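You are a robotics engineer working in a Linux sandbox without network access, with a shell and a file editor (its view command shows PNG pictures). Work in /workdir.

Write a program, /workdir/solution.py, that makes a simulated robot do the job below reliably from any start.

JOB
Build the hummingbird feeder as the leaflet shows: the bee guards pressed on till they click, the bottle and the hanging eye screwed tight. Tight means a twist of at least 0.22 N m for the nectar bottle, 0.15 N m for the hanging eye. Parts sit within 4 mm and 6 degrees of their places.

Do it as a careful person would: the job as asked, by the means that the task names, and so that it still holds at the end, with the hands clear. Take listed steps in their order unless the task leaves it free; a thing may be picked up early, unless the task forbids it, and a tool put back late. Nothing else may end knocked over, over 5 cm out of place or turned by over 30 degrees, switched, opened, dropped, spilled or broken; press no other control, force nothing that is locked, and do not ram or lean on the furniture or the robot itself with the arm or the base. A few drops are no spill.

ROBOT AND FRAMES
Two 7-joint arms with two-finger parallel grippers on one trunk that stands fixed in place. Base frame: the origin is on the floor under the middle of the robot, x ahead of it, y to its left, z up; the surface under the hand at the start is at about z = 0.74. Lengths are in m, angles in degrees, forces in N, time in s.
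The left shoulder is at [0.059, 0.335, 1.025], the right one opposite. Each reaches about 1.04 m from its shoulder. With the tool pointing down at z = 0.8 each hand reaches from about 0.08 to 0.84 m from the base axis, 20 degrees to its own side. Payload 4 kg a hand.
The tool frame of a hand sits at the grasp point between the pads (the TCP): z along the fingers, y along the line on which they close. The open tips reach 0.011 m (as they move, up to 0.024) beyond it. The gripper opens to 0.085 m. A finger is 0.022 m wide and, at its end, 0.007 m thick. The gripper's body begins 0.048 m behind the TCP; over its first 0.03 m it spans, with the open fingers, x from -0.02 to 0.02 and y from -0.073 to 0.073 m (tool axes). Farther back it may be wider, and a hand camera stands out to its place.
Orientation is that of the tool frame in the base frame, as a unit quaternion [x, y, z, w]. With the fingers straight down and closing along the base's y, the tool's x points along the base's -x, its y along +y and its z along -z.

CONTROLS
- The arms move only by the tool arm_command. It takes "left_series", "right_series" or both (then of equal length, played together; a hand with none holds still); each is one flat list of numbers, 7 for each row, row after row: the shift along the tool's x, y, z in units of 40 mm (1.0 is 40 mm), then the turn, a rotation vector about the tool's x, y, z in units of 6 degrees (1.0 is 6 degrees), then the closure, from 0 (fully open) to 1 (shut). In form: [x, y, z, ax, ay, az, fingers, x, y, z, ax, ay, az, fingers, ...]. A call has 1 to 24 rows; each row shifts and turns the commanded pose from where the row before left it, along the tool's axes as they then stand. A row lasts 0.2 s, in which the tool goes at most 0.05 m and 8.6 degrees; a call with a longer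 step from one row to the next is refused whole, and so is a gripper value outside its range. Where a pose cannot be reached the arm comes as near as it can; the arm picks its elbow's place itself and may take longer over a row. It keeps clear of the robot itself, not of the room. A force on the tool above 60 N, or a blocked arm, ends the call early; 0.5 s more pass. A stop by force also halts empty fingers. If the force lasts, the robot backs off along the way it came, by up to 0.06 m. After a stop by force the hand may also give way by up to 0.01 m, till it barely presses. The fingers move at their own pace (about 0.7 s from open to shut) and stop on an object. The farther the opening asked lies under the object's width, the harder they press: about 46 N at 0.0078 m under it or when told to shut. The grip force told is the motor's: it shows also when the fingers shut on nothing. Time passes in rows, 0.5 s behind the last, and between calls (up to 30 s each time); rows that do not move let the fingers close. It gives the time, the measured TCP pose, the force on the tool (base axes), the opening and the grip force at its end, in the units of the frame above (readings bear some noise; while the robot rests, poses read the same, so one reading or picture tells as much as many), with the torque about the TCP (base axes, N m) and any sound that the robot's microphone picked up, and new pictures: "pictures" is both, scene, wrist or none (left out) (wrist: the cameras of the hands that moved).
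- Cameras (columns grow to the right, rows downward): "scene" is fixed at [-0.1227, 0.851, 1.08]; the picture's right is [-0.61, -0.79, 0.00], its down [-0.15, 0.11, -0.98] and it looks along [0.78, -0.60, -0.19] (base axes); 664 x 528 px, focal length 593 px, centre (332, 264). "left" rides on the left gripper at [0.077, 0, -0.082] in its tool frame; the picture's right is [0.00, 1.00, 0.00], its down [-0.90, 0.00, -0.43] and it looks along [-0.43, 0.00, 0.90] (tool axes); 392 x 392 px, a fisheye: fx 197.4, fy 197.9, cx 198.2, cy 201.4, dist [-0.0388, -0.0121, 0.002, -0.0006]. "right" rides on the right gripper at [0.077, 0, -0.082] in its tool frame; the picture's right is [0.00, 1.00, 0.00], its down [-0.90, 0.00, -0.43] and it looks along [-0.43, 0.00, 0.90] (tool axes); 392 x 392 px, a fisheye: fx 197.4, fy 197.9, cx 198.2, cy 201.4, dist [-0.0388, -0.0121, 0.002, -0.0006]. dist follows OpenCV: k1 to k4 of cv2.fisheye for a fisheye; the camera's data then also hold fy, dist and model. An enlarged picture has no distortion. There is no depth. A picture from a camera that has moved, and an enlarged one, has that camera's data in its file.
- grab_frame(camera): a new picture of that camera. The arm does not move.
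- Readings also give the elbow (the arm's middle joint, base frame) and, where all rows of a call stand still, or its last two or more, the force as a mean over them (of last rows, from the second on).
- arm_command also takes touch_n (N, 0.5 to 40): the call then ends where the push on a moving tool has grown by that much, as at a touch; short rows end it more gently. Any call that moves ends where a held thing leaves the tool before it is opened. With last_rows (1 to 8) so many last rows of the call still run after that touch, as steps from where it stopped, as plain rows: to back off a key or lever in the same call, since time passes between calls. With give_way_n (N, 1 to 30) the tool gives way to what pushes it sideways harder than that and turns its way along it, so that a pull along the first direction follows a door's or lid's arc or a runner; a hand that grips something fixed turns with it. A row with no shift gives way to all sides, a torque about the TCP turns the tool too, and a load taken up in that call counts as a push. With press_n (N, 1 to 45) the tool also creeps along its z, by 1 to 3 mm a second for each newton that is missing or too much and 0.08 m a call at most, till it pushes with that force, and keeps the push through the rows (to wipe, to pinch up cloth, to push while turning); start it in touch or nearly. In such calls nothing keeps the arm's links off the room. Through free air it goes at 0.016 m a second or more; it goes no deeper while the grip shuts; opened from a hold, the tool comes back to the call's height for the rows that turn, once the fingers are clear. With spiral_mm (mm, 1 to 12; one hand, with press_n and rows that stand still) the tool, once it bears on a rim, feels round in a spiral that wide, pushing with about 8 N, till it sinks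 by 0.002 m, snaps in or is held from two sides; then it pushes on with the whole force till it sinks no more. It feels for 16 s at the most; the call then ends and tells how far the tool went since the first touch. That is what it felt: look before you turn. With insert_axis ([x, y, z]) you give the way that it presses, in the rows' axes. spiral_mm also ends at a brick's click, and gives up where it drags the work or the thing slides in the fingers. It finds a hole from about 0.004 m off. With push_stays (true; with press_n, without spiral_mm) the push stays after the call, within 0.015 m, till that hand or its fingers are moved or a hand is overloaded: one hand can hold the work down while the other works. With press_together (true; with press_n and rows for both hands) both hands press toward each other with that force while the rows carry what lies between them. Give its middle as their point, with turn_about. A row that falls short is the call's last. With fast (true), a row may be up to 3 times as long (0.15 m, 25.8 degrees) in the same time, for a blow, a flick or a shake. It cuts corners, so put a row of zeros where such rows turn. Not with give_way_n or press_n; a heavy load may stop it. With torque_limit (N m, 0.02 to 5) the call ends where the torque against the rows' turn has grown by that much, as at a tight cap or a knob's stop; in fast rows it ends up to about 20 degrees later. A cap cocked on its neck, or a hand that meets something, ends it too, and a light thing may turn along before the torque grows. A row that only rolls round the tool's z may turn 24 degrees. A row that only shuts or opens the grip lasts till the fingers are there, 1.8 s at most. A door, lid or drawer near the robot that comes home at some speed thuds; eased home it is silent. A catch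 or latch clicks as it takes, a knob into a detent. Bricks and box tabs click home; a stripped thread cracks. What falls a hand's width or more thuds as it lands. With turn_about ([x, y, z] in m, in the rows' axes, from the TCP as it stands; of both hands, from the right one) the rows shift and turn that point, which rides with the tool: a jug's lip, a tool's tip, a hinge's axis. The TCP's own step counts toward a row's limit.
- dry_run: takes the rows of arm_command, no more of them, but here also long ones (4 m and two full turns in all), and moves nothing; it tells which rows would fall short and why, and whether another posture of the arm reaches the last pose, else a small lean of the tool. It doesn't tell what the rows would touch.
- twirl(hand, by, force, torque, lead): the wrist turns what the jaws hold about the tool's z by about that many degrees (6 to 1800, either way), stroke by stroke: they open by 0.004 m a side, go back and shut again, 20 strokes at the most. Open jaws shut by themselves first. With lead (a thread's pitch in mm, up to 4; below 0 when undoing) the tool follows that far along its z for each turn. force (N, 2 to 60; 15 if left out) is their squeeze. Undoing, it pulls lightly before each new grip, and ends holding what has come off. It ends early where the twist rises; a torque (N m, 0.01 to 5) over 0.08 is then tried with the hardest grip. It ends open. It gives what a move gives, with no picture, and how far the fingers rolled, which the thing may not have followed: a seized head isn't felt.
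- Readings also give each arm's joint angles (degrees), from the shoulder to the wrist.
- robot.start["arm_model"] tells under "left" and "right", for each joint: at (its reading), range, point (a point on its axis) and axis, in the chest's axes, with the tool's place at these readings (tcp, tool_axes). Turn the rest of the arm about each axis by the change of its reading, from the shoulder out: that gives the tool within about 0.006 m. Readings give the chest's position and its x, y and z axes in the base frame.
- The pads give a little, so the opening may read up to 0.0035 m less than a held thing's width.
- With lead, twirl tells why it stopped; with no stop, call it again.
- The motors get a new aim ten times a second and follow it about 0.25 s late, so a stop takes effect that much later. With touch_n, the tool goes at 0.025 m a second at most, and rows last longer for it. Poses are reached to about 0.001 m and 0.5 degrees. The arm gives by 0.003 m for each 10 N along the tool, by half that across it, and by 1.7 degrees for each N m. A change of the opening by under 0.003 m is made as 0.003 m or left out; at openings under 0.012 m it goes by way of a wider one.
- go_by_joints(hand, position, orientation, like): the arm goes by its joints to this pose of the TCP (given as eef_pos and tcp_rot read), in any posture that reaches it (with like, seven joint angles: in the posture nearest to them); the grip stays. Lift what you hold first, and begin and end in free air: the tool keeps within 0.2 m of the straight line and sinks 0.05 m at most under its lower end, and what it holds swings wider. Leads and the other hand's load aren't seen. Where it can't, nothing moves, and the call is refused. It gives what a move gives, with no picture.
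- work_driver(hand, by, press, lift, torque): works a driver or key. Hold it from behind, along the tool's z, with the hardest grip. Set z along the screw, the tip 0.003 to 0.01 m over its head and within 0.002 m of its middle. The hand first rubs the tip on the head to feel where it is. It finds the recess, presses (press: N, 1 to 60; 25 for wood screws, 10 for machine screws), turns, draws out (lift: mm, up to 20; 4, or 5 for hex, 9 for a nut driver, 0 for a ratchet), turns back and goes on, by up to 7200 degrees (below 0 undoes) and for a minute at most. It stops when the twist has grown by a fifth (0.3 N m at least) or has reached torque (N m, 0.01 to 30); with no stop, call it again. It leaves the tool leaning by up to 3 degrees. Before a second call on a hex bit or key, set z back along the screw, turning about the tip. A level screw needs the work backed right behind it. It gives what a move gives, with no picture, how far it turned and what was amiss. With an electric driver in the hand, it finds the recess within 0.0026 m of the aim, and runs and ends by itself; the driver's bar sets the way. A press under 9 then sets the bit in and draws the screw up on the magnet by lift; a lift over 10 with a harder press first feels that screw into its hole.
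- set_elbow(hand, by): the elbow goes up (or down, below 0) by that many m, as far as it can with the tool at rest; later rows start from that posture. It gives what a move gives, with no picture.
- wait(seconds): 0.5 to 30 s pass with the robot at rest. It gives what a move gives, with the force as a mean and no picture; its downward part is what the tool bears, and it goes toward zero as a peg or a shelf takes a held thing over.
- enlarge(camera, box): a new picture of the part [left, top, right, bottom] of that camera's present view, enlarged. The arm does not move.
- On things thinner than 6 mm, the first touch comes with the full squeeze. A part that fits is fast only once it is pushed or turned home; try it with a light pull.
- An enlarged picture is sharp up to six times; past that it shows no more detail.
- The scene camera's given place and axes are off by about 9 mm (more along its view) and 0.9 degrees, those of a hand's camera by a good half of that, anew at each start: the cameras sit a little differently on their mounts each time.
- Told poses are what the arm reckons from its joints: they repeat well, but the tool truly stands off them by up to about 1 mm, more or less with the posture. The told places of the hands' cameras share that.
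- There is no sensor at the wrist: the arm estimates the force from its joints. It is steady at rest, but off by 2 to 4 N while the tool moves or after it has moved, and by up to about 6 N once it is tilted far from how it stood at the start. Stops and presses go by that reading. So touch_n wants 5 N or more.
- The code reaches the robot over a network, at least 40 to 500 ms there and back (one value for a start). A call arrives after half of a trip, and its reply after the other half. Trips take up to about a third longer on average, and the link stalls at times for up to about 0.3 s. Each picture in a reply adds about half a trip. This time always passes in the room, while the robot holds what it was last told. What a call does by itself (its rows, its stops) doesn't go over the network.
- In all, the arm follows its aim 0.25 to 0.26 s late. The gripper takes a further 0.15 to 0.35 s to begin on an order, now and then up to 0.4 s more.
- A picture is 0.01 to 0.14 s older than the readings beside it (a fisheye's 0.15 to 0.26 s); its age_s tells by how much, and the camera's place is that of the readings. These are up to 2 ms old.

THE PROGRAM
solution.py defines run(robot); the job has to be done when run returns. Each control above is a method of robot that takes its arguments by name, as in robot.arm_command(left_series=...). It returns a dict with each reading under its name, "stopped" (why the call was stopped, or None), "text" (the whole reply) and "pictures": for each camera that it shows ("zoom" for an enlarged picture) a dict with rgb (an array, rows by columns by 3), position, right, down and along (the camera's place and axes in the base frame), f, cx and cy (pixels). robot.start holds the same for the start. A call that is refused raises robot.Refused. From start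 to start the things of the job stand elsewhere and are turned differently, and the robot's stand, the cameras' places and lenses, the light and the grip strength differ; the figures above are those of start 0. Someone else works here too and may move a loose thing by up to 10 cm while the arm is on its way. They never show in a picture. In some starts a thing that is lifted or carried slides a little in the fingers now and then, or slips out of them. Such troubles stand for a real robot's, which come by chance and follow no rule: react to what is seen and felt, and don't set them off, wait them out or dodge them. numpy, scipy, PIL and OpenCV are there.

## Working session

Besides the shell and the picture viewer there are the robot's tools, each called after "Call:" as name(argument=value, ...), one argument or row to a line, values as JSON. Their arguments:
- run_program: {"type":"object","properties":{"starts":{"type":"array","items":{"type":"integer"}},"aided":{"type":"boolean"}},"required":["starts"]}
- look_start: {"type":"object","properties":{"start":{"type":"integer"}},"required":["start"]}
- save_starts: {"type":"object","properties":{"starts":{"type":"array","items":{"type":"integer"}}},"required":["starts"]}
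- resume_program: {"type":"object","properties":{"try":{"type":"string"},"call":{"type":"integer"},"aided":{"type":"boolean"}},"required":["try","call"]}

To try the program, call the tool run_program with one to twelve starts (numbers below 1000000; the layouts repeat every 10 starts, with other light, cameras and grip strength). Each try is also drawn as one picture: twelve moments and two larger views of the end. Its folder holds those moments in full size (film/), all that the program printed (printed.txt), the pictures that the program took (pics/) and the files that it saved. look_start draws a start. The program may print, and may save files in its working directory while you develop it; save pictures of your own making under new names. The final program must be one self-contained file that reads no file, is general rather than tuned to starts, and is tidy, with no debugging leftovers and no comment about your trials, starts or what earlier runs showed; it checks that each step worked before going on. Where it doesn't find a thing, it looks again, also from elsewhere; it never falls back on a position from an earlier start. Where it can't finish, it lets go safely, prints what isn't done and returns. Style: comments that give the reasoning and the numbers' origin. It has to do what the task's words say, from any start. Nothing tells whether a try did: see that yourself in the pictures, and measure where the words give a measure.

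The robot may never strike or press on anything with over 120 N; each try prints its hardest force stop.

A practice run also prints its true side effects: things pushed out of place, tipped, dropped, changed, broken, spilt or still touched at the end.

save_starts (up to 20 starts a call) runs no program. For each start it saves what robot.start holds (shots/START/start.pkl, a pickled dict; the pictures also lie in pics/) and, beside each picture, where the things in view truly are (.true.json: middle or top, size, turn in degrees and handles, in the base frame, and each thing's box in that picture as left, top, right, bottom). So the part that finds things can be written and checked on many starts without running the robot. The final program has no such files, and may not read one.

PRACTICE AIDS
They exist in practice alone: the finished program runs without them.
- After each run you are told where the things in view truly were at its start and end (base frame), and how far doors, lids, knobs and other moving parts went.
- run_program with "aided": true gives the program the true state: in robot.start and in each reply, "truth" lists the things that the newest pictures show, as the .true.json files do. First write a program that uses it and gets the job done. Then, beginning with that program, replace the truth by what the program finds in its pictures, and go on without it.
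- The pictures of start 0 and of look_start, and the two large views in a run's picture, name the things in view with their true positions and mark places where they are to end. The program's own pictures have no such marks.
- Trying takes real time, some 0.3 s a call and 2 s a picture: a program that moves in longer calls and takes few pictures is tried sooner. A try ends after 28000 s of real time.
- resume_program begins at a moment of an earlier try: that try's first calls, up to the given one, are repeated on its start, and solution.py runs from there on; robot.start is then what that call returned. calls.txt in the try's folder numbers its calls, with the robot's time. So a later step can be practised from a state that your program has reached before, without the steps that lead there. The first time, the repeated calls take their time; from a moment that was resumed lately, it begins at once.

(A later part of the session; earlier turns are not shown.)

```bash
cd /workdir; cat src/5_*; cat src/6_*
```

```text
# -------------------------------------------------------------------- arms

class Link:
    """Passes calls to the robot and keeps its latest readings and the sounds heard."""

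    def __init__(self, robot):
        self.robot, self.readings, self.sounds = robot, robot.start, ''

    def call(self, control, **arguments):
        try:
            reply = getattr(self.robot, control)(**arguments)
        except self.robot.Refused as refusal:
            raise Trouble(f'{control} was refused: {refusal}') from None
        if 'clock' in reply:
            self.readings = reply
        self.sounds += ''.join(line for line in reply['text'].splitlines() if line.startswith('heard'))
        return reply


class Arm:
    """One arm with its hand and camera."""
    UPPER_ARM, FOREARM, HAND = 0.4208, 0.3144, 0.3095   # between the joints of robot.start['arm_model']
    FULL_OPENING = 0.0855

    def __init__(self, link, name):
        self.link, self.name = link, name
        self.side = 1 if name == 'left' else -1
        self.shoulder = np.array([0.059, 0.335 * self.side, 1.025])
        self.goal = self.pose        # rows are steps from the commanded pose, so it is reckoned along
        self.asked = self.FULL_OPENING
        self.load = self.hold = None   # the part in the fingers, and its pose in the tool's frame
        self.grasp = None              # how the fingers are set round a part, until they are clear of it again
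        self.mount = np.zeros(6)
        self.fisheye = View(link.readings['pictures'][name], self.pose, self.opening, self.mount)

    def read(self, name):
        return np.array(self.link.readings[f'{self.name}_{name}'], float)

    @property
    def pose(self):
        return Pose(self.read('eef_pos'), Rotation.from_quat(self.read('tcp_rot')).as_matrix())

    @property
    def opening(self):
        return float(self.read('opening'))

    @property
    def twist(self):
        """The angle of the last joint."""
        return self.read('joint angles')[6]

    def holds(self, grip):
        """Whether the fingers press on something that wide; the pads give by up to 3.5 mm."""
        return self.read('finger_force') > 4 and -4 < self.opening / MM - grip.width < 3

    def cloud(self):
        """Points on the hand and on its load, in the tool's frame."""
        points = hand_points(round(max(self.opening, self.asked) / MM))
        return np.vstack([points, self.hold(self.load.kind.shape.corners)]) if self.load else points

    def heading(self, point):
        return azimuth(point - self.shoulder)

    def posture(self, pose):
        """With the elbow up: the wrist's place and its three joint angles, counted as on the left arm."""
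        wrist = pose.p - self.HAND * pose.axis
        span = np.linalg.norm(wrist - self.shoulder)
        bend = np.arccos(min(1, max(-1, (self.FOREARM ** 2 + span ** 2 - self.UPPER_ARM ** 2)
                                    / (2 * self.FOREARM * span))))
        pitch = np.degrees(np.arccos((wrist[2] - self.shoulder[2]) / span) + bend)
        M = spin((0, -pitch, 0)) @ spin(-UP * self.heading(wrist)) @ pose.R * [-1, -1, 1]
        j6 = np.copysign(np.degrees(np.arccos(min(1, max(-1, M[2, 2])))), M[0, 2])
        # In a straight wrist only the sum of joints 5 and 7 counts.
        j5 = np.degrees(np.arctan(M[1, 2] / (M[0, 2] or 1e-9))) * min(1, abs(j6) / 20)
        twist = np.degrees(np.arctan2(M[1, 0] - M[0, 1], M[0, 0] + M[1, 1]))
        return wrist, j5, j6, nearest(twist - j5, 0)

    def strain(self, *poses):
        """0 if all poses are easy, 1 at the edge of what the arm can do, infinite beyond it."""
        ease = 1
        for pose in poses:
            wrist, j5, j6, j7 = self.posture(pose)
            span = np.linalg.norm(wrist - self.shoulder)
            # The arm is straight at 0.735 m, joints 6 and 7 end at 117 and 175, and the trunk has to be cleared.
            ease = min(ease, (0.722 - span) / 0.08, (span - 0.3) / 0.06, (110 - abs(j6)) / 25,
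                       (160 - max(abs(j7), abs(j5 + j7))) / 70,
                       (np.hypot(*wrist[:2]) - 0.29) / 0.06, (self.side * wrist[1] + 0.25) / 0.1)
            if ease < 0:
                return np.inf
        return 1 - ease

    def between(self, start, end):
        """Poses a row apart from start to end, rolling the way that the wrist can go."""
        ends = []
        for pose in (start, end):
            wrist, j5, _, j7 = self.posture(pose)
            lean = swing(-UP, pose.axis)
            roll = nearest(azimuth((spin(-lean) @ pose.R)[:, 0]), self.heading(wrist) - j5 - j7)
            ends.append(np.array([*pose.p, *lean[:2], roll]))
        change = ends[1] - ends[0]
        count = int(max(np.linalg.norm(change[:3]) / 0.042, np.linalg.norm(change[3:]) / 7.5)) + 1
        return [Pose(x[:3], spin((x[3], x[4], 0)) @ aim(x[5])) for x in np.linspace(*ends, count + 1)]

    def rows(self, poses, step=0.048, turn=8.4):
        """The rows, each a shift and a turn, that lead from the commanded pose through these."""
        rows = []
        for start, end in zip([self.goal, *poses], poses):
            move = start.inverse() @ end
            vector = turn_of(move.R)
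            count = int(max(np.linalg.norm(move.p) / step, np.linalg.norm(vector) / turn)) + 1
            rows += [np.append(spin(-vector * k / count) @ move.p, vector) / count for k in range(count)]
        return rows

    def series(self, rows):
        closure = 1 - self.asked / self.FULL_OPENING
        units = [0.04] * 3 + [6] * 3
        return {f'{self.name}_series': [round(float(x), 6) for row in rows for x in (*(row / units), closure)]}

    def reaches(self, poses):
        """Whether the arm, from its present posture, can follow these poses."""
        every = len(poses) // 22 + 1
        rows = self.rows(poses[::-every][::-1], 4, 360)
        return 'fall short' not in self.link.call('dry_run', **self.series(rows))['text']

    def play(self, rows, **options):
        """Plays the rows, and tells whether the touch asked for ended them."""
        for first in range(0, len(rows), 24):
            start, some = self.goal, rows[first:first + 24]
            reply = self.link.call('arm_command', **self.series(some), **options)
            for row in some:
                self.goal = self.goal @ Pose(row[:3], spin(row[3:]))
            if reply['stopped'] and "on the row's line" in reply['stopped']:
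                line = self.goal.p - start.p
                self.goal = Pose(start.p + line * (line @ (self.pose.p - start.p)) / (line @ line), self.goal.R)
                return True
            if reply['stopped'] or 'out of reach' in reply['text']:
                self.goal = self.pose
                raise Trouble(reply['stopped'] or f'the {self.name} hand fell short')
        return False

    def glide(self, *poses, step=0.048):
        """Moves through free air. The next move makes up for the error that friction leaves in this one."""
        self.play(self.rows(poses, step) + [np.zeros(6)])
        if not self.goal.near(self.pose, 0.008, 4):
            self.relax()
            raise Trouble(f'the {self.name} hand was held up')
        self.goal = self.pose

    def feel(self, end, slack, step=0.0049):
        """Goes to the pose until it touches something, and tells whether it came within the slack of it.

        The force estimate is off by up to 4 N on the move, so a touch that comes too early is tried twice.
        """
        line = end.p - self.goal.p
        for _ in range(2):
            self.play(self.rows([end], step), touch_n=6)
            if (end.p - self.pose.p) @ line < slack * np.linalg.norm(line):
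                return True
        return False

    def push(self, shift):
        """Shifts the commanded pose; against something firm the arm gives, by about 1 mm for 1.4 N."""
        self.play(self.rows([self.goal + shift]))

    def relax(self):
        """Takes all force off the tool, so that it does not jump when the fingers open."""
        self.play(self.rows([self.pose]))

    def roll(self, by, lead=0.0, rate=23):
        """Turns about the tool's z, by so much a row at the most, following a thread of that pitch."""
        count = int(abs(by) / rate) + 1
        self.play([np.array([0, 0, lead * by / 360, 0, 0, by]) / count] * count)

    def grip(self, opening):
        self.asked = opening
        self.play([np.zeros(6)])

    def jump(self, pose):
        """Goes to the pose by the joints, into the posture with the elbow up."""
        wrist, j5, j6, j7 = self.posture(pose)
        like = [-self.side * self.heading(wrist), 30, 0, 90, self.side * j5, j6, self.side * j7]
        reply = self.link.call('go_by_joints', hand=self.name, position=pose.p.tolist(), like=[float(x) for x in like],
                               orientation=Rotation.from_matrix(pose.R).as_quat().tolist())
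        self.goal = self.pose if reply['stopped'] else pose
        if reply['stopped']:
            raise Trouble(reply['stopped'])

    def viewpoint(self, point, side, tilt, distance):
        """The tool's pose from which the camera looks straight at the point."""
        R = aim(side, tilt)
        return Pose(point - R @ (np.array([0.077, 0, -0.082]) + distance * np.array([-0.43, 0, 0.9])), R)

    def picture(self, box=None):
        """A new view from this hand: the whole fisheye picture, or that box of it enlarged."""
        if box is None:
            picture = self.link.call('grab_frame', camera=self.name)['pictures'][self.name]
        else:
            picture = self.link.call('enlarge', camera=self.name, box=[int(x) for x in box])['pictures']['zoom']
        return View(picture, self.pose, self.opening, self.mount)

    def look(self, point, radius):
        """A view of that ball, enlarged if it lies within 50 degrees of the lens's axis."""
        self.fisheye.mount(self.mount)
        point = (self.fisheye.tool @ self.pose.inverse())(point)
        pixel, half = self.fisheye.project(point), max(radius * self.fisheye.scale(point), 28)
        if np.linalg.norm(pixel - self.fisheye.middle) + 1.2 * half > 170:
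            return self.picture()
        return self.picture(np.rint([*(pixel - half), *(pixel + half)]))


# ---------------------------------------------------------------- planning

HOVER = 0.06   # from this far over a grasp, the camera sees the part between the open fingers


@dataclass
class Grasp:
    arm: Arm
    part: Part
    grip: Grip
    tool: Pose
    cost: float
    style: tuple = ()    # grasps of one style differ only by a turn about the part's axis
    goal: Pose = None    # where the part goes from there ...
    seat: Pose = None    # ... and, if that is on the feeder, the same in the base's frame

    @cached_property
    def hold(self):
        return self.tool.inverse() @ self.part.pose

    @property
    def tilt(self):
        return round(float(np.degrees(np.arctan2(self.tool.R[2, 0], -self.tool.R[2, 2]))))


def pads_at(contact, side, tilt, depth, width):
    """The tool's pose that centres the pads on the contact point, with their lowest corner so far under it."""
    R, slope, sign = aim(side, tilt), np.tan(np.radians(max(abs(tilt), 0.01))), np.copysign(1, tilt)
    # At the height of the contact a pad, 22 mm wide, reaches this far behind and ahead of its corner.
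    behind = depth * slope
    ahead = min(depth / slope, 0.022 * np.hypot(1, slope) - behind)
    corner = contact - UP * depth - level(side) * sign * (ahead - behind) / 2
    return Pose(corner + R @ [0.011 * sign, 0, -fingertip(width)], R)


def withdrawn(tool, kind):
    """Where the fingers are clear of that kind of part: straight up, or back along themselves if they lie flat."""
    return tool + (UP * 0.04 if tool.lean > 140 else -tool.axis * (0.035 + kind.shape.radius / 2))


class Planner:
    """Chooses grasps, places and ways that the arms can reach and that keep clear of everything."""

    def __init__(self, room, fitter, helper):
        self.room, self.fitter, self.helper = room, fitter, helper   # the fitter is the arm that mounts the parts
        self.random, self.doubt = np.random.default_rng(0), 0

    def whim(self):
        """A random cost that grows with each failure, so that the next try goes about it differently."""
        return min(0.3 * self.doubt, 1.2) * self.random.random()

    def crowding(self, *parts):
        """A function that tells the cost of how near the hand comes to things other than these parts."""
        tiers = [(cost, self.room.relief(margin, self.room.others(*parts)))
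                 for margin, cost in ((0.012, 0), (0.005, 0.25), (0.0025, 1))]

        def cost(opening, *tools):
            points = np.vstack([tool(hand_points(opening)) for tool in tools])
            return next((cost for cost, relief in tiers if self.room.headroom(relief, points) > 0), np.inf)
        return cost

    def route(self, arm, end):
        """Poses that lead straight up, in an arch over everything on the way, and straight down to the end."""
        poses, cloud = arm.between(arm.goal, end), arm.cloud()
        # The margin exceeds half the step between the poses. The floor clears a lying bottle that was not seen.
        relief = np.maximum(self.room.relief(0.028, self.room.others(arm.load)), TABLE + 0.046)
        heights = np.array([pose.p[2] + max(0, 0.014 - self.room.headroom(relief, pose(cloud))) for pose in poses])
        for _ in range(len(poses) ** 2):
            heights[1:-1] = np.maximum(heights[1:-1], (heights[:-2] + heights[2:]) / 2)
        poses = [Pose(pose.p * FLAT + UP * height, pose.R) for pose, height in zip(poses, heights)]
        return poses + [end] * int(heights[-1] > end.p[2] + MM)

    def raised(self, arm, pose):
        """The pose, raised as far as needed to keep the hand well clear."""
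        relief = self.room.relief(0.03, self.room.others(arm.load))
        return pose + UP * max(0, 0.02 - self.room.headroom(relief, pose(arm.cloud())))

    def vantage(self, arm, point, distance):
        """An easy pose from which to look down on the point."""
        poses = [self.raised(arm, arm.viewpoint(point, arm.heading(point) + side, tilt, distance))
                 for side in (0, -40, 40) for tilt in (25, 5, 45)]
        return min(poses, key=lambda pose: arm.strain(pose) + self.whim())

    def grasps(self, arm, part, more_tilts):
        pose, floor, grip = part.pose, part.floor, part.kind.upright
        if pose.lean < 20:
            grips, sides, tilts = [grip], pose.yaw + grip.first + np.arange(0, 360, grip.step), grip.tilts + more_tilts
        else:
            # The fingers close across the axis and lean so that they end up leaning as much the other way.
            grips, tilts = part.kind.lying, (45, 57, 35, 20, 0, -15, -30)
            sides = azimuth(pose.axis) + np.arange(0, 360, 180 if pose.lean < 170 else 30)
        for grip, (k, side), (rank, tilt) in product(grips, enumerate(sides), enumerate(tilts)):
            # A ring is taken by its left and right wall in turn, which keeps the perch's spokes out of the way.
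            contact = pose(UP * grip.at * MM) - (-1) ** k * grip.aside * MM * level(side - 90)
            square = pads_at(contact, side, tilt, min(grip.depth * MM, contact[2] - floor - MM), grip.width * MM)
            for bank in grip.banks:
                tool = square.turned(level(side) * bank, contact)
                elsewhere = not arm.goal.near(tool + UP * HOVER, 0.02, 10)
                cost = (0.15 * rank + grips.index(grip) + abs(bank) / 5 + arm.strain(tool, tool + UP * (HOVER + 0.01))
                        + elsewhere * (0.4 + self.whim()))
                if cost < np.inf:
                    yield Grasp(arm, part, grip, tool, cost, (tilt, bank, k % 2, grip))

    def choose(self, arms, parts, onward, more_tilts=()):
        """The best grasp of one of these parts, counting the cost of the best goal that onward() gives for it."""
        options = [grasp for arm in arms for part in parts for grasp in self.grasps(arm, part, more_tilts)]
        crowding = {part: self.crowding(part) for part in parts}
        own = {part: self.room.relief(0.003, [part]) for part in parts}
        best, ahead = None, {}
        for grasp in sorted(options, key=lambda grasp: grasp.cost):
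            if best and grasp.cost > best.cost:
                break
            points = hand_points(grasp.grip.wide)
            if self.room.headroom(own[grasp.part], grasp.tool(points[points[:, 2] < -0.047])) < 0:
                continue
            grasp.cost += crowding[grasp.part](grasp.grip.wide, grasp.tool)
            style = (grasp.arm, grasp.style)
            if grasp.cost < np.inf and style not in ahead:
                ahead[style] = onward(grasp, crowding[grasp.part], best.cost - grasp.cost if best else np.inf)
            grasp.cost += ahead.get(style, 0)
            if grasp.cost < (best.cost if best else np.inf):
                best = grasp
        return best if best and onward(best, crowding[best.part]) < np.inf else None

    def next_move(self, parts):
        """Takes one of the parts to the feeder, or else to where that can be done. Some failures ask for the latter."""
        upright = [part for part in parts if part.pose.lean < 20]
        return self.choose([self.fitter], upright, self.onto_feeder) or self.relocation(parts)

    def relocation(self, parts):
        """Takes one of the parts to a free place, with either hand and leaning far out if need be."""
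        for part in sorted(parts, key=lambda part: apart(part.middle, self.fitter.shoulder) + 0.3 * self.whim()):
            grasp = self.choose([self.fitter, self.helper], [part], self.onto_table, (32, 45, 55))
            if grasp:
                return grasp
        return None

    def in_place(self, parts):
        return self.choose([self.fitter], parts, lambda *_: 0)

    def berth(self, distance=0.64):
        """Where the feeder stands once it is drawn to within that distance of the fitter's shoulder."""
        place = self.room.one(BASE_KIND).pose.p
        return place - level(self.fitter.heading(place)) * max(0, apart(place, self.fitter.shoulder) - distance)

    def off_berth(self, points):
        """How far the points lie outside the ring, where the feeder stands or is to stand."""
        places = np.linspace(self.room.one(BASE_KIND).pose.p, self.berth(), 4)
        return np.linalg.norm((points[:, None] - places) * FLAT, axis=-1).min(axis=1) - RING_RADIUS

    def in_berth(self, part):
        # The bottle can be taken from one direction only, and then wants room for a finger.
        return part.floor < TABLE + 0.005 and self.off_berth(part.points).min() < (0.03 if part.kind is BOTTLE_KIND else 0.01)

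    def free_seats(self, kind):
        """The places on the base that still want a part of that kind."""
        places = [POST_CIRCLE * level(72 * k) for k in range(5)] if kind.count == 5 else [np.zeros(3)]
        return [Pose(place + UP * kind.fitting.seat * MM) for place in places
                if all(apart(place, part.seat.p) > 0.02 for part in self.room.mounted(kind))]

    def onto_feeder(self, grasp, crowding, limit=np.inf):
        """Gives the grasp its best seat, and tells the cost of that if it is under the limit."""
        arm, kind, base = grasp.arm, grasp.part.kind, self.room.one(BASE_KIND).pose
        fitting, best = kind.fitting, limit
        low, high = (UP * (height - fitting.seat) * MM for height in (fitting.entered - 4, fitting.clear + 10))
        for place in self.free_seats(kind):
            # Spokes go in line with the posts, and a petal points outward; the other parts may face any way.
            for turn in range(0, 360, 72 if kind.shape.period == 72 else 15):
                seat = Pose(place.p, spin(UP * turn))
                tool = base @ seat @ grasp.hold.inverse()
                cost = arm.strain(tool + low, tool + high) + self.whim()
                if cost < best:
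                    cost += crowding(fitting.release, tool + low)
                if cost < best:
                    best, grasp.seat, grasp.goal = cost, seat, base @ seat
        return best if best < limit else np.inf

    def spots(self, arm, part):
        """The best free places on the table for that part to stand, each with its cost."""
        room, radius = self.room, np.linalg.norm(part.kind.shape.corners * FLAT, axis=1).max()
        places = room.grid(12).reshape(-1, 3)
        gap, edge = (cv2.distanceTransform(np.uint8(mask), cv2.DIST_L2, 5)[room.cells(places)] * room.CELL - radius
                     for mask in (room.relief(0, room.others(part)) < TABLE + MM, room.top))
        from_fitter, from_arm, from_part = (np.linalg.norm((places - point) * FLAT, axis=1)
                                            for point in (self.fitter.shoulder, arm.shoulder, part.middle))
        # With its fingers straight down a hand reaches 0.66 m from its shoulder; tilting them adds to that.
        reach = 0.66 + Arm.HAND * np.sin(np.radians(part.kind.upright.tilts[0]))
        good = (gap > 0.015) & (edge > 0.04) & (self.off_berth(places) > radius + 0.04) & (from_fitter < reach)
        tall = part.kind.shape.middle[2]   # a tall part is in the way of the hand farther off
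        cost = (np.abs(from_fitter - 0.56) / 0.25 + np.maximum(from_arm - 0.62, 0) / 0.1 + from_part / 0.6
                + ramp(-gap, -0.06 - tall, -0.015) * (1 + 25 * tall) + ramp(-edge, -0.11, -0.04))
        spots = []
        for entry in sorted(zip(cost[good], places[good]), key=lambda entry: entry[0]):
            if len(spots) < 16 and all(apart(entry[1], place) > 0.045 for _, place in spots):
                spots.append(entry)
        return spots

    def righting(self, grip, pose, crowding):
        """The cost of standing a part up where it lies at that pose, for the arm that does it more easily."""
        side, tilt = azimuth(-pose.axis), 45 if pose.lean < 95 else 57
        before = pads_at(pose(UP * grip.at * MM), side, tilt, grip.depth * MM, grip.width * MM)
        after = Pose(pose.p * FLAT + UP * TABLE, spin(swing(pose.axis, UP)) @ pose.R) @ pose.inverse() @ before
        cost = min(arm.strain(before, before + UP * HOVER, after) for arm in (self.fitter, self.helper))
        return cost + crowding(grip.wide, before, after) if cost < np.inf else cost

    def onto_table(self, grasp, crowding, limit=np.inf):
        """Gives the grasp a goal on the table from which the fitter can go on, and tells the cost of that."""
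        arm, part, best = grasp.arm, grasp.part, limit
        shape, axis = part.kind.shape, part.pose.axis
        lean = np.degrees(np.arctan2(-axis @ level(grasp.tool.yaw), axis[2]))
        lean = np.copysign(180, grasp.tilt) if abs(lean) > 170 else lean
        # A part on its head is righted in two goes. One that cannot be righted is laid so that it can be.
        ways = [(0, lean if abs(lean) < 110 else np.copysign(100, lean))] + [(4, 0)] * int(20 < abs(lean) < 170)
        stances = [(cost, shape.lying_as(aim(side, grasp.tilt - turn) @ grasp.hold.R, np.zeros(3), TABLE))
                   for cost, turn in ways for side in range(0, 360, 20)]
        stances = [(cost, goal, goal @ grasp.hold.inverse()) for cost, goal in stances]
        stances = [entry for entry in stances if entry[2](hand_points(grasp.grip.wide))[:, 2].min() > TABLE]
        near = self.room.relief(0.01, self.room.others(part))
        for (place_cost, place), (way_cost, goal, tool) in product(self.spots(arm, part), stances):
            goal, tool, cost = goal + place * FLAT, tool + place * FLAT, place_cost + way_cost + self.whim()
            if cost < best:
                cost += arm.strain(tool, tool + UP * HOVER, withdrawn(tool, part.kind))
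            if cost < best and goal.lean > 20:
                cost += self.righting(part.kind.lying[0], goal, crowding)
            if cost < best:
                cost += crowding(grasp.grip.wide, tool, withdrawn(tool, part.kind))
            if cost < best and self.room.headroom(near, goal(shape.corners)) > -MM:
                best, grasp.seat, grasp.goal = cost, None, goal
        return best if best < limit else np.inf

    def anchor(self, arm, kind):
        """The best grasp of a mounted part of that kind by which to hold the whole feeder."""
        grip, centre, options = kind.anchor, self.room.one(BASE_KIND).pose.p, []
        for part in self.room.mounted(kind):
            contact, crowding = part.pose(UP * grip.at * MM), self.crowding(part)
            sides = [azimuth(centre - contact)] if kind.count > 1 else arm.heading(centre) + np.arange(-60, 61, 12)
            for side, (rank, tilt) in product(sides, enumerate(grip.tilts)):
                tool = pads_at(contact, side, tilt, grip.depth * MM, grip.width * MM)
                tools = (tool, withdrawn(tool, kind))
                cost = (0.5 * rank + abs(nearest(side - arm.heading(centre), 0)) / 90 + arm.strain(*tools)
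                        + crowding(grip.wide, *tools) + self.whim())
                options.append(Grasp(arm, part, grip, tool, cost))
        best = min(options, key=lambda grasp: grasp.cost)
        return best if best.cost < np.inf else None
```

```bash
cd /workdir; sed -n 1,300p src/7_*
```

```text
# ---------------------------------------------------------------- handling

class Hands:
    """Finding, taking and putting down. The left hand mounts; the right one fetches from afar and holds."""
    # Four enlargements that together cover the table in front of a hand, in fisheye pixels.
    TILES = [(79, 116, 208, 253), (93, 43, 207, 134), (188, 116, 318, 253), (190, 43, 304, 134)]

    def __init__(self, robot):
        self.link, self.room = Link(robot), Room()
        self.left, self.right = Arm(self.link, 'left'), Arm(self.link, 'right')
        self.plan = Planner(self.room, self.left, self.right)

    @property
    def base(self):
        return self.room.one(BASE_KIND)

    def go(self, arm, end):
        if arm.goal.near(end, 0.015, 12):
            if not arm.goal.near(end, 0.0025, 2):
                arm.glide(end)
            return
        way = self.plan.route(arm, end)
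        if not arm.reaches(way):
            # A stop in free air, with the elbow up and the wrist unwound, opens most ways.
            hub = Pose(np.array([0.46, 0.33 * arm.side, 1.05]), aim(0, 10))
            ways = [self.plan.route(arm, hub)] + [[arm.goal + UP * rise] for rise in (0.25, 0.15, 0.08)]
            way = next(filter(arm.reaches, ways), None)
            if way:
                arm.glide(*way)
                arm.jump(hub)
            way = self.plan.route(arm, end)
            if not arm.reaches(way):
                raise Trouble(f'the {arm.name} hand finds no way')
        arm.glide(*way)

    def park(self, arm):
        self.go(arm, Pose(np.array([0.4, 0.56 * arm.side, 1.0]), aim(20 * arm.side)))

    def travel(self, arm, end):
        """Goes there once the other hand, unless it holds something, is out of the way."""
        other = self.right if arm is self.left else self.left
        if other.grasp is None:
            self.park(other)
        self.go(arm, end)

    def scan(self, arm):
        return [arm.picture(box) for box in self.TILES] + [arm.picture()]

    def take_in(self, views):
        for view in views:
            self.room.chart(view)
        for view in sorted(views, key=lambda view: view.lens is not None):   # the sharp ones first
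            self.room.notice(view)

    def survey(self):
        """Maps the table and corrects the places of both hand cameras."""
        self.room.forget()
        self.left.jump(lookout(0.5, 0.42))
        self.right.jump(lookout(0.5, -0.2))
        views = {arm: self.scan(arm) for arm in (self.left, self.right)}
        self.take_in(views[self.left] + views[self.right])
        self.calibrate(self.right)
        self.travel(self.left, lookout(0.5, 0.14))
        views[self.left] += self.scan(self.left)
        self.take_in(views[self.left][-5:])
        self.calibrate(self.left)
        self.room.forget()
        for arm, seen in views.items():
            for view in seen:
                view.mount(arm.mount)
        self.take_in(views[self.left] + views[self.right])
        self.find(BASE_KIND)
        self.base.seat = Pose(np.zeros(3))

    def calibrate(self, arm):
        """Sees one flat part from near and far and from opposite sides; only the true mount makes them agree."""
        marks = [part for part in self.room.loose(FLOWER_KIND) + self.room.loose(GASKET_KIND) if part.pose.lean < 20]
        marks.sort(key=lambda part: abs(apart(part.middle, arm.shoulder) - 0.5) + 0.08 * (part.kind is GASKET_KIND))
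        for mark in marks:
            shape, heading = mark.kind.shape, arm.heading(mark.middle)
            poses = [self.plan.raised(arm, arm.viewpoint(mark.middle + aside * level(heading), heading + side, 0, far))
                     for side, far, aside in ((-90, 0.27, 0.05), (-90, 0.15, 0), (90, 0.15, 0), (90, 0.27, -0.07))]
            if arm.strain(*poses) == np.inf:
                continue
            views = [arm.look(mark.middle, 0.06)]
            for pose in poses:
                self.go(arm, pose)
                views.append(arm.look(mark.middle, 0.04))
            # An error along the camera's axis makes the mark look higher or lower than it is.
            turns, spread = range(0, 72, 12) if shape.period else (0,), [0.02, 0.02, 0.015, 0, 0, 15]
            fits = [fit(view, shape, mark.pose, 0.022, turns, spread) for view in views]
            fits, mount = [found for found in fits if found.support > 0.45], arm.mount
            if len(fits) < 4:
                self.room.notice(arm.picture())
                continue
            pose = Pose(fits[-1].pose.p * FLAT + UP * mark.floor, fits[-1].pose.R)
            for _ in range(3):
                mount, pose, miss = calibrate([found.edges for found in fits], pose, mount)
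                fits = [fit(found.edges.view, shape, pose, 0.003) for found in fits]
                fits = [found for found in fits if found.support > 0.4]
                if len(fits) < 4:
                    break
            if len(fits) >= 4 and miss < 1.5:
                arm.mount = mount
                return
        raise Trouble(f'the {arm.name} camera could not be checked')

    def find(self, kind):
        """The loose parts of that kind. If none is known, both hands look over the table from ever new places."""
        for x, y in product((0.52, 0.63), (0.14, 0.45, -0.15, -0.4)):
            if self.room.loose(kind):
                break
            arm = self.left if y > 0 else self.right
            self.travel(arm, lookout(x, y + 0.08 * self.plan.whim()))
            self.take_in(self.scan(arm))
        parts = self.room.loose(kind)
        if not parts:
            raise Trouble(f'no {kind.name} is to be seen')
        return [part for part in parts if part.floor > TABLE + 0.005] or parts   # first what lies on the feeder

    def overlook(self, point):
        """Looks at that place and round it from higher up."""
        arm = self.left if apart(point, self.left.shoulder) < apart(point, self.right.shoulder) + 0.2 else self.right
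        self.travel(arm, self.plan.vantage(arm, point, 0.3))
        if apart(point, self.base.pose.p) < 0.2:
            self.track(arm)
        self.room.notice(arm.look(point, 0.14))
        self.room.notice(arm.picture())

    def locate(self, arm, reach=0.012):
        """Finds the feeder in a new picture, by its ring once that is on, and tells whether it did."""
        guide = (self.room.mounted(RING_KIND) or [self.base])[0]
        view = arm.look(guide.middle, guide.kind.shape.radius + reach)
        if arm.load:
            view.hide(arm.load.kind.shape, arm.pose @ arm.hold)
        for part in self.room.mounted(BOTTLE_KIND, MOAT_KIND):
            view.hidden |= view.paint(part.kind.shape.pieces, part.pose, 2)
        found = fit(view, guide.kind.shape, guide.pose, reach, range(-36, 36, 6))
        if found.support < 0.45 or found.seen < 40:
            return False
        self.room.move_base(found.pose @ guide.seat.inverse())
        return True

    def track(self, arm):
        """Finds the feeder from where the hand is, or else from higher up and as far off as it may have been moved."""
        if not self.locate(arm):
            self.go(arm, self.plan.vantage(arm, self.base.middle, 0.3))
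            self.locate(arm, 0.11)
            if not self.locate(arm, 0.02):
                raise Trouble('the feeder is not where it was')

    def confirm(self, arm, part):
        """Measures the part from close by, and notes whatever else has changed round it."""
        kind = part.kind
        if part.floor > TABLE + 0.005:
            self.track(arm)
        self.room.notice(arm.picture())
        if part in self.room.parts:
            view = arm.look(part.middle, kind.shape.radius + 0.015)
            if part.seat is not None:
                found = fit(view, kind.face(part.pose), part.pose, 0.004, range(-90, 90, 15))
            else:
                # A long part that lies half under the hand could be taken the wrong way round afresh.
                known = fit(view, kind.shape, part.pose, 0.01) if kind.leans[0] and part.pose.lean > 20 else Fit(None)
                found = identify(view, kind, view.project(part.middle), part.floor, 0.012, known)
            if found.support > 0.4:
                part.pose, part.sharpness = found.pose, view.scale(part.middle)
                return
            if part.seat is None:
                self.room.parts.remove(part)
        raise Trouble(f'the {kind.name} is not where it was seen')

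    def take(self, parts, decide):
        """Takes one of the parts as decide() plans it, before and after a close look. Gives the grasp, or None."""
        grasp = decide(parts)
        for _ in range(4):
            if grasp is None:
                return None
            arm, part, planned = grasp.arm, grasp.part, grasp.tool
            arm.asked = grasp.grip.wide * MM
            self.travel(arm, planned + UP * HOVER)
            self.confirm(arm, part)
            grasp = decide([part])
            if grasp and grasp.arm is arm and grasp.tool.near(planned, 0.012, 12):
                self.close(grasp, grasp.tool + UP * HOVER)
                arm.load, arm.hold = part, arm.pose.inverse() @ part.pose
                arm.hold.p[1] = grasp.hold.p[1]   # the fingers centre it
                return grasp
        raise Trouble(f'the {part.kind.name} looks different each time')

    def close(self, grasp, start):
        """Feels its way from the start to the grasp and shuts the fingers."""
        arm, name = grasp.arm, grasp.part.kind.name
        arm.asked = grasp.grip.wide * MM
        self.travel(arm, start)
        if abs(arm.opening - arm.asked) > 0.004:
            arm.grip(arm.asked)
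        arm.grasp = grasp
        if not arm.feel(grasp.tool, 0.003):
            raise Trouble(f'the fingers met something on their way to the {name}')
        arm.grip(grasp.grip.tight * MM)
        if not arm.holds(grasp.grip):
            raise Trouble(f'the fingers missed the {name}')

    def let_go(self, arm):
        """Opens the fingers and draws them back."""
        grip, part = arm.grasp.grip, arm.grasp.part
        on_feeder = part.seat is not None and grip is part.kind.upright
        arm.relax()
        arm.load = None
        arm.grip((part.kind.fitting.release if on_feeder else grip.wide) * MM)
        arm.grasp = None
        arm.glide(withdrawn(arm.goal, part.kind))

    def set_down(self, grasp):
        arm, part = grasp.arm, grasp.part
        tool = grasp.goal @ arm.hold.inverse()
        self.travel(arm, tool + UP * 0.015)
        arm.feel(tool + -UP * 0.004, 0.007, 0.004)
        lean = min(part.kind.leans, key=lambda lean: abs(lean - grasp.goal.lean))
        yaw = azimuth(grasp.goal.axis) if lean else grasp.goal.yaw
        part.pose, part.sharpness = part.kind.shape.resting(grasp.goal(part.kind.shape.middle), TABLE, lean, yaw), 0
        self.let_go(arm)

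    def free(self, arm):
        """Gets the hand empty and clear, whatever it was doing. A loose part goes back on the table."""
        part = arm.load
        if part and part.seat is None:
            if not arm.holds(arm.grasp.grip):
                self.room.parts.remove(part)   # it fell, and has to be found anew
                arm.load = None
            else:
                part.pose = arm.pose @ arm.hold
                grasp = Grasp(arm, part, arm.grasp.grip, arm.pose, 0)
                if self.plan.onto_table(grasp, self.plan.crowding(part)) < np.inf:
                    return self.set_down(grasp)
                arm.feel(arm.goal + -UP * (part.floor - TABLE + 0.005), np.inf)
                part.pose = arm.pose @ arm.hold
        if arm.grasp:
            self.let_go(arm)

    def recover(self):
        """Frees both hands and looks at the place where the step went wrong."""
        busy = min((self.left, self.right), key=lambda arm: (arm.grasp is None, arm.pose.p[2]))
        place = busy.pose.p * FLAT + UP * TABLE
        for arm in (self.right, self.left):
            for _ in range(4):
                with suppress(Trouble):
                    self.free(arm)
                    break
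        if self.left.grasp is None and self.right.grasp is None and self.room.mounted(BASE_KIND):
            with suppress(Trouble):
                self.overlook(place)


def lookout(x, y):
    return Pose(np.array([x, y, 1.04]), aim(0, 25))


# --------------------------------------------------------------------- job

@dataclass(frozen=True)
class Thread:
    pitch: float
    angle: float     # from the first touch to the seat
    twist: float     # N m aimed at
    steps: tuple     # degrees between two readings, far from that twist and near it
    anchor: Kind     # the part by which the other hand holds the feeder


# The arm's torque readings scatter by 0.1 N m, so both twists lie that much twice over above what is asked.
# Held by a guard the feeder gives some 70 degrees for each N m; held by the bottle it is far stiffer.
THREADS = {BOTTLE_KIND: Thread(0.003, 720, 0.5, (5, 2), GUARD_KIND),
           EYE_KIND: Thread(0.001, 1440, 0.38, (1.5, 0.5), BOTTLE_KIND)}


class Job(Hands):
    PATIENCE = 9   # failures in a row before it gives up
    NUDGES = [(0, 0), (0, 0), (1.3, 0), (-1.3, 0), (0, 1.3), (0, -1.3)]   # mm, for a part that stands on the rim

    def build(self):
        """Works through the leaflet, and gives the kinds of part that are not done."""
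        steps = [(BASE_KIND, self.begin), (RING_KIND, self.fit_ring), (GASKET_KIND, self.fit_gasket),
                 (FLOWER_KIND, self.fit_flower), (GUARD_KIND, self.fit_guard), (BOTTLE_KIND, self.fit_bottle),
                 (MOAT_KIND, self.fit_moat), (EYE_KIND, self.fit_eye)]
        for index, (kind, step) in enumerate(steps):
            while sum(part.done for part in self.room.mounted(kind)) < kind.count:
                try:
                    step()
                    self.plan.doubt = 0
                except Trouble as trouble:
                    print(f'{kind.name}: {trouble}')
                    self.plan.doubt += 1
                    self.recover()
                    if self.plan.doubt >= self.PATIENCE or self.left.grasp or self.right.grasp:
                        return [kind for kind, _ in steps[index:]]
        return []

    def begin(self):
        self.survey()
```

```bash
cd /workdir; sed -n 300,600p src/7_*
```

```text
        self.survey()
        self.base.done = True

    def relocate(self, parts):
        """Moves one of these parts to a free place on the table."""
        grasp = self.take(parts, self.plan.relocation)
        if grasp is None:
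            raise Trouble('a part that is in the way cannot be moved')
        self.set_down(grasp)

    def fetch(self, kind):
        """Gets a part of that kind into the left hand, upright and fit for a seat, and gives the grasp."""
        for _ in range(6):
            parts = self.find(kind)
            grasp = self.take(parts, self.plan.next_move)
            if grasp is None:   # they are hemmed in
                self.relocate([other for other in self.room.loose() for part in parts if other not in parts
                               and apart(other.middle, part.middle) < other.kind.shape.radius + 0.1])
            elif grasp.seat is None:
                self.set_down(grasp)
            else:
                return grasp
        raise Trouble('it cannot be brought to the feeder')

    def make_room(self):
        """Clears the table where the feeder stands and where it is to stand, as far out as its ring."""
        for _ in range(8):
            parts = [part for part in self.room.loose() if part.kind is not RING_KIND and self.plan.in_berth(part)]
            if not parts:
                return
            self.relocate(parts)

    def draw_near(self, limit):
        """Slides the feeder to within that distance of the left shoulder, where the upright hand reaches over it."""
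        arm = self.left
        if apart(self.base.pose.p, arm.shoulder) < limit:
            return
        self.make_room()
        self.travel(arm, self.plan.vantage(arm, self.base.middle, 0.22))
        self.track(arm)
        self.hold_feeder(arm, BOTTLE_KIND if self.room.mounted(BOTTLE_KIND) else BASE_KIND)
        shift = self.plan.berth(limit - 0.008) - self.base.pose.p
        arm.glide(arm.goal + shift, step=0.008)
        self.room.move_base(self.base.pose + shift)
        self.let_go(arm)
        self.track(arm)

    def hold_feeder(self, arm, kind):
        grasp = self.plan.anchor(arm, kind)
        if grasp is None:
            raise Trouble(f'the {arm.name} hand cannot get hold of the feeder')
        self.close(grasp, withdrawn(grasp.tool, kind))

    def line_up(self, grasp):
        """Holds the part just short of its seat, measures both from that one place and gives the seat's pose."""
        arm, kind = grasp.arm, grasp.part.kind
        fitting = kind.fitting
        for _ in range(3):
            goal = self.base.pose @ grasp.seat
            tool = goal @ arm.hold.inverse() + UP * (fitting.clear - fitting.seat) * MM
            start = tool + -level(tool.yaw) * fitting.short * MM
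            self.travel(arm, start)
            self.track(arm)
            if not (self.base.pose @ grasp.seat).near(goal, 0.008, 8):
                self.plan.onto_feeder(grasp, self.plan.crowding(grasp.part))
            elif arm.goal.near(start, 0.01, 10):
                break
        else:
            raise Trouble('the feeder does not stay in its place')
        held, guess = arm.pose @ arm.hold, Pose(self.base.pose(grasp.seat.p * FLAT), self.base.pose.R)
        shape = kind.face(held)
        view = arm.look(held(shape.middle), shape.radius + 0.008)
        # The wide ring may droop in the fingers; the other parts keep the height and lean at which they were taken.
        spread = [0.005, 0.005, 0.003, 3, 3, 3] if kind is RING_KIND else None
        found = fit(view, shape, held, 0.003 if kind is EYE_KIND else 0.006, spread=spread)
        if found.support < 0.35 or not arm.holds(grasp.grip):
            raise Trouble('it has slid in the fingers')
        arm.hold = arm.pose.inverse() @ found.pose
        view = arm.look(guess(fitting.spigot.middle), 0.06 if kind is RING_KIND else 0.025)
        view.hide(kind.shape, found.pose)
        spigot = fit(view, fitting.spigot, guess, 0.005 if fitting.spigot is STUD else 0.0035)
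        pose = spigot.pose if spigot.support > 0.35 else guess
        return pose @ Pose(grasp.seat.p * UP, grasp.seat.R)

    def insert(self, arm, goal, fitting):
        """Lowers the part onto that seat, and tells whether it went on."""
        def at(height):
            return goal.p * FLAT + UP * (TABLE + height * MM)

        arm.glide(*(Pose(at(height), goal.R) @ arm.hold.inverse() for height in (fitting.clear, fitting.top + 5)),
                  step=0.02)
        # A joint that reverses sticks for a moment and throws the hand off by up to 1 mm, so it is set right on the way.
        for height in (fitting.top + 3, fitting.top + 1.5):
            arm.glide(arm.goal + (at(height) - arm.pose(arm.hold.p)))
        end = arm.goal + -UP * (arm.pose(arm.hold.p) - at(fitting.entered - 10))[2]
        return arm.feel(end, 0.01, fitting.pace * MM)

    def put_on(self, kind):
        """Fetches a part and sets it on its seat. The left hand still holds it."""
        grasp = self.fetch(kind)
        arm, part = grasp.arm, grasp.part
        for nudge in self.NUDGES:
            goal = self.line_up(grasp) + aim(arm.goal.yaw) @ [*nudge, 0] * MM
            self.link.sounds = ''
            if self.insert(arm, goal, kind.fitting):
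                part.seat, part.pose = grasp.seat, self.base.pose @ grasp.seat
                return part
            arm.glide(arm.goal + UP * 0.01)
        raise Trouble('it does not go on')

    def check(self, part):
        """Looks whether the part sits in its place. If not, it counts as loose again."""
        arm, kind = self.left, part.kind
        self.track(arm)
        view = arm.look(part.middle, kind.shape.radius + 0.012)
        found = fit(view, kind.shape, part.pose, 0.005, range(-36, 36, 6) if kind.shape.period else (0,))
        if found.support > 0.35 and found.pose.near(part.pose, 0.004, 4):
            part.done = True
            return
        part.seat, part.sharpness = None, 0
        if found.support > 0.35:
            part.pose = found.pose
        raise Trouble('it does not sit right')

    def press(self, arm, limit):
        """Pushes down, giving way sideways, until something clicks or the push reaches the limit in N."""
        for depth in [0.01] + [0.004] * 12:
            force = arm.read('wrist_force')
            if 'snap' in self.link.sounds or force[2] > limit:
                break
            arm.push(force * FLAT * 0.3 * MM * (force[2] > 10) - UP * depth)
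        arm.relax()
        return 'snap' in self.link.sounds

    def touch_down(self, point, opening):
        """Brings the left fingertips, that far apart, down on what lies at the point; tells the height they stop at."""
        arm = self.left
        tools = [pads_at(point + UP * 0.003, arm.heading(point), tilt, 0.003, opening) for tilt in (0, 10, 20, 30)]
        tool = next((tool for tool in tools if arm.strain(tool, tool + UP * 0.04) < 0.8), tools[-1])
        arm.asked = opening
        self.travel(arm, tool + UP * 0.025)
        arm.grip(opening)
        arm.feel(tool + -UP * 0.004, 0.007)
        return arm.pose.p[2] - tool.p[2]

    def fit_ring(self):
        ring = self.room.one(RING_KIND)
        if ring is None or ring.seat is None:
            self.make_room()
            ring = self.put_on(RING_KIND)
            self.let_go(self.left)
        # From now on the ring shows where the feeder is, so its place on the base is measured with care.
        self.travel(self.left, self.plan.vantage(self.left, self.base.middle, 0.22))
        self.track(self.left)
        view = self.left.look(self.base.middle, RING_RADIUS + 0.005)
        rim, posts = fit(view, RING, ring.pose, 0.004), fit(view, POSTS, self.base.pose, 0.004, range(-36, 36, 3))
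        if min(rim.support, posts.support) < 0.35:
            raise Trouble('the ring and the posts are not seen clearly')
        self.base.pose, ring.pose, ring.seat = posts.pose, rim.pose, posts.pose.inverse() @ rim.pose
        if abs(nearest(ring.seat.yaw, 0, 72)) > 3.5:
            ring.seat = None
            raise Trouble('its spokes are not in line with the posts')
        ring.done = True

    def fit_gasket(self):
        if not self.room.mounted(GASKET_KIND):
            self.draw_near(0.65)
            self.put_on(GASKET_KIND)
            self.let_go(self.left)
        # It was let go at the top of the neck and may have caught on the thread; fingers astride the neck push it home.
        gasket = self.room.one(GASKET_KIND)
        self.track(self.left)
        if self.touch_down(gasket.pose(UP * 0.006), 0.033) > 0.003:
            self.press(self.left, 15)
        self.left.glide(self.left.goal + UP * 0.05)
        self.check(gasket)

    def fit_flower(self):
        flower = next((part for part in self.room.mounted(FLOWER_KIND) if not part.done), None)
        if flower is None:
            flower = self.put_on(FLOWER_KIND)
            self.let_go(self.left)
        self.check(flower)

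    def fit_guard(self):
        arm = self.left
        guard = next((part for part in self.room.mounted(GUARD_KIND) if not part.done), None)
        if guard is None:
            guard = self.put_on(GUARD_KIND)
            guard.done = self.press(arm, 44)   # more would slide it through the fingers
            self.let_go(arm)
        if not guard.done:
            self.travel(arm, self.plan.vantage(arm, guard.middle, 0.18))
            self.check(guard)
            guard.done, self.link.sounds = False, ''
            self.touch_down(guard.pose(UP * 0.016), 0)
            guard.done = self.press(arm, 50)   # the arm stops itself at 60 N
            arm.glide(arm.goal + UP * 0.03)
        if not guard.done:
            raise Trouble('it does not click')

    def fit_moat(self):
        if not self.room.mounted(MOAT_KIND):
            self.put_on(MOAT_KIND)
            self.let_go(self.left)
        self.check(self.room.one(MOAT_KIND))

    def fit_bottle(self):
        self.screw_on(BOTTLE_KIND)

    def fit_eye(self):
        self.screw_on(EYE_KIND)

    def screw_on(self, kind):
        self.draw_near(0.666)
        if not self.room.mounted(kind):
            self.put_on(kind)
        elif not self.take(self.room.mounted(kind), self.plan.in_place):
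            raise Trouble('it cannot be taken hold of again')
        part = self.left.load
        self.run_down(part)
        self.hold_feeder(self.right, THREADS[kind].anchor)
        self.tighten(part)
        height = (self.left.pose(self.left.hold.p)[2] - TABLE) / MM
        part.done = height < kind.fitting.seat + 3
        part.seat = Pose(part.seat.p, self.base.pose.R.T @ spin(UP * (self.left.pose @ self.left.hold).yaw))
        self.room.move_base(self.base.pose)
        self.let_go(self.left)
        self.let_go(self.right)
        if not part.done:
            raise Trouble('it is tight, but not down on its seat')

    def regrip(self, part):
        """Takes a new hold half a turn back, and bears on the thread with a few N."""
        arm = self.left
        arm.push(UP * (arm.pose.p - arm.goal.p)[2])
        held = arm.pose @ arm.hold
        arm.grip(part.kind.fitting.release * MM)
        arm.roll(-180)
        arm.grip(0)
        if not arm.holds(arm.grasp.grip):
            raise Trouble('the fingers missed it')
        arm.hold = arm.pose.inverse() @ held
        arm.push(-UP * 0.003)

    def run_down(self, part):
        """Screws the part on with one hand until it seats, which shows by the light feeder turning along."""
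        arm, thread = self.left, THREADS[part.kind]
        arm.push(-UP * 0.003)
        while part.wound < thread.angle - 61:
            if arm.twist > 70:
                self.regrip(part)
            by = min(thread.angle - 60 - part.wound, 100 - arm.twist)
            arm.roll(by, thread.pitch)
            part.wound += by
        # The rest goes slowly: a jerk would turn the loose ring and flowers on the base.
        self.locate(arm)
        for _ in range(18):
            if arm.twist > 80:
                self.regrip(part)
            before = self.base.pose.yaw
            arm.roll(30, thread.pitch, 6)
            part.wound += 30
            if self.locate(arm) and nearest(self.base.pose.yaw - before, 0, 72) < -8:
                if arm.twist > 50:
                    self.regrip(part)
                    self.locate(arm)
                return
        raise Trouble('its thread does not take')

    def tighten(self, part):
        """Turns on in small steps, against the right hand, until both arms feel the twist."""
        arm, holder, thread = self.left, self.right, THREADS[part.kind]

        def borne():
            lever = holder.pose.p - arm.pose.p
            return -holder.read('torque')[2] - np.cross(lever, holder.read('wrist_force'))[2]

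        zero, twists, turned = borne(), [(0, 0)] * 4, 0
        while turned < 150:
            if arm.twist > 140:
                self.regrip(part)
            step = thread.steps[int(np.mean(twists[-2:]) > 0.6 * thread.twist)]
            arm.roll(step, thread.pitch)
            turned += step
            twists.append((arm.read('torque')[2], borne() - zero))
            turning, holding = np.mean(twists[-4:], axis=0)
            if turning > thread.twist and (holding > 0.7 * thread.twist or turning > 1.5 * thread.twist):
                return
        raise Trouble('it does not get tight')


def run(robot):
    job = Job(robot)
    undone = job.build()
    for arm in (job.right, job.left):
        with suppress(Trouble):
            job.park(arm)
    print('Not done: ' + ', '.join(kind.name for kind in undone) if undone else 'The feeder is built.')
```

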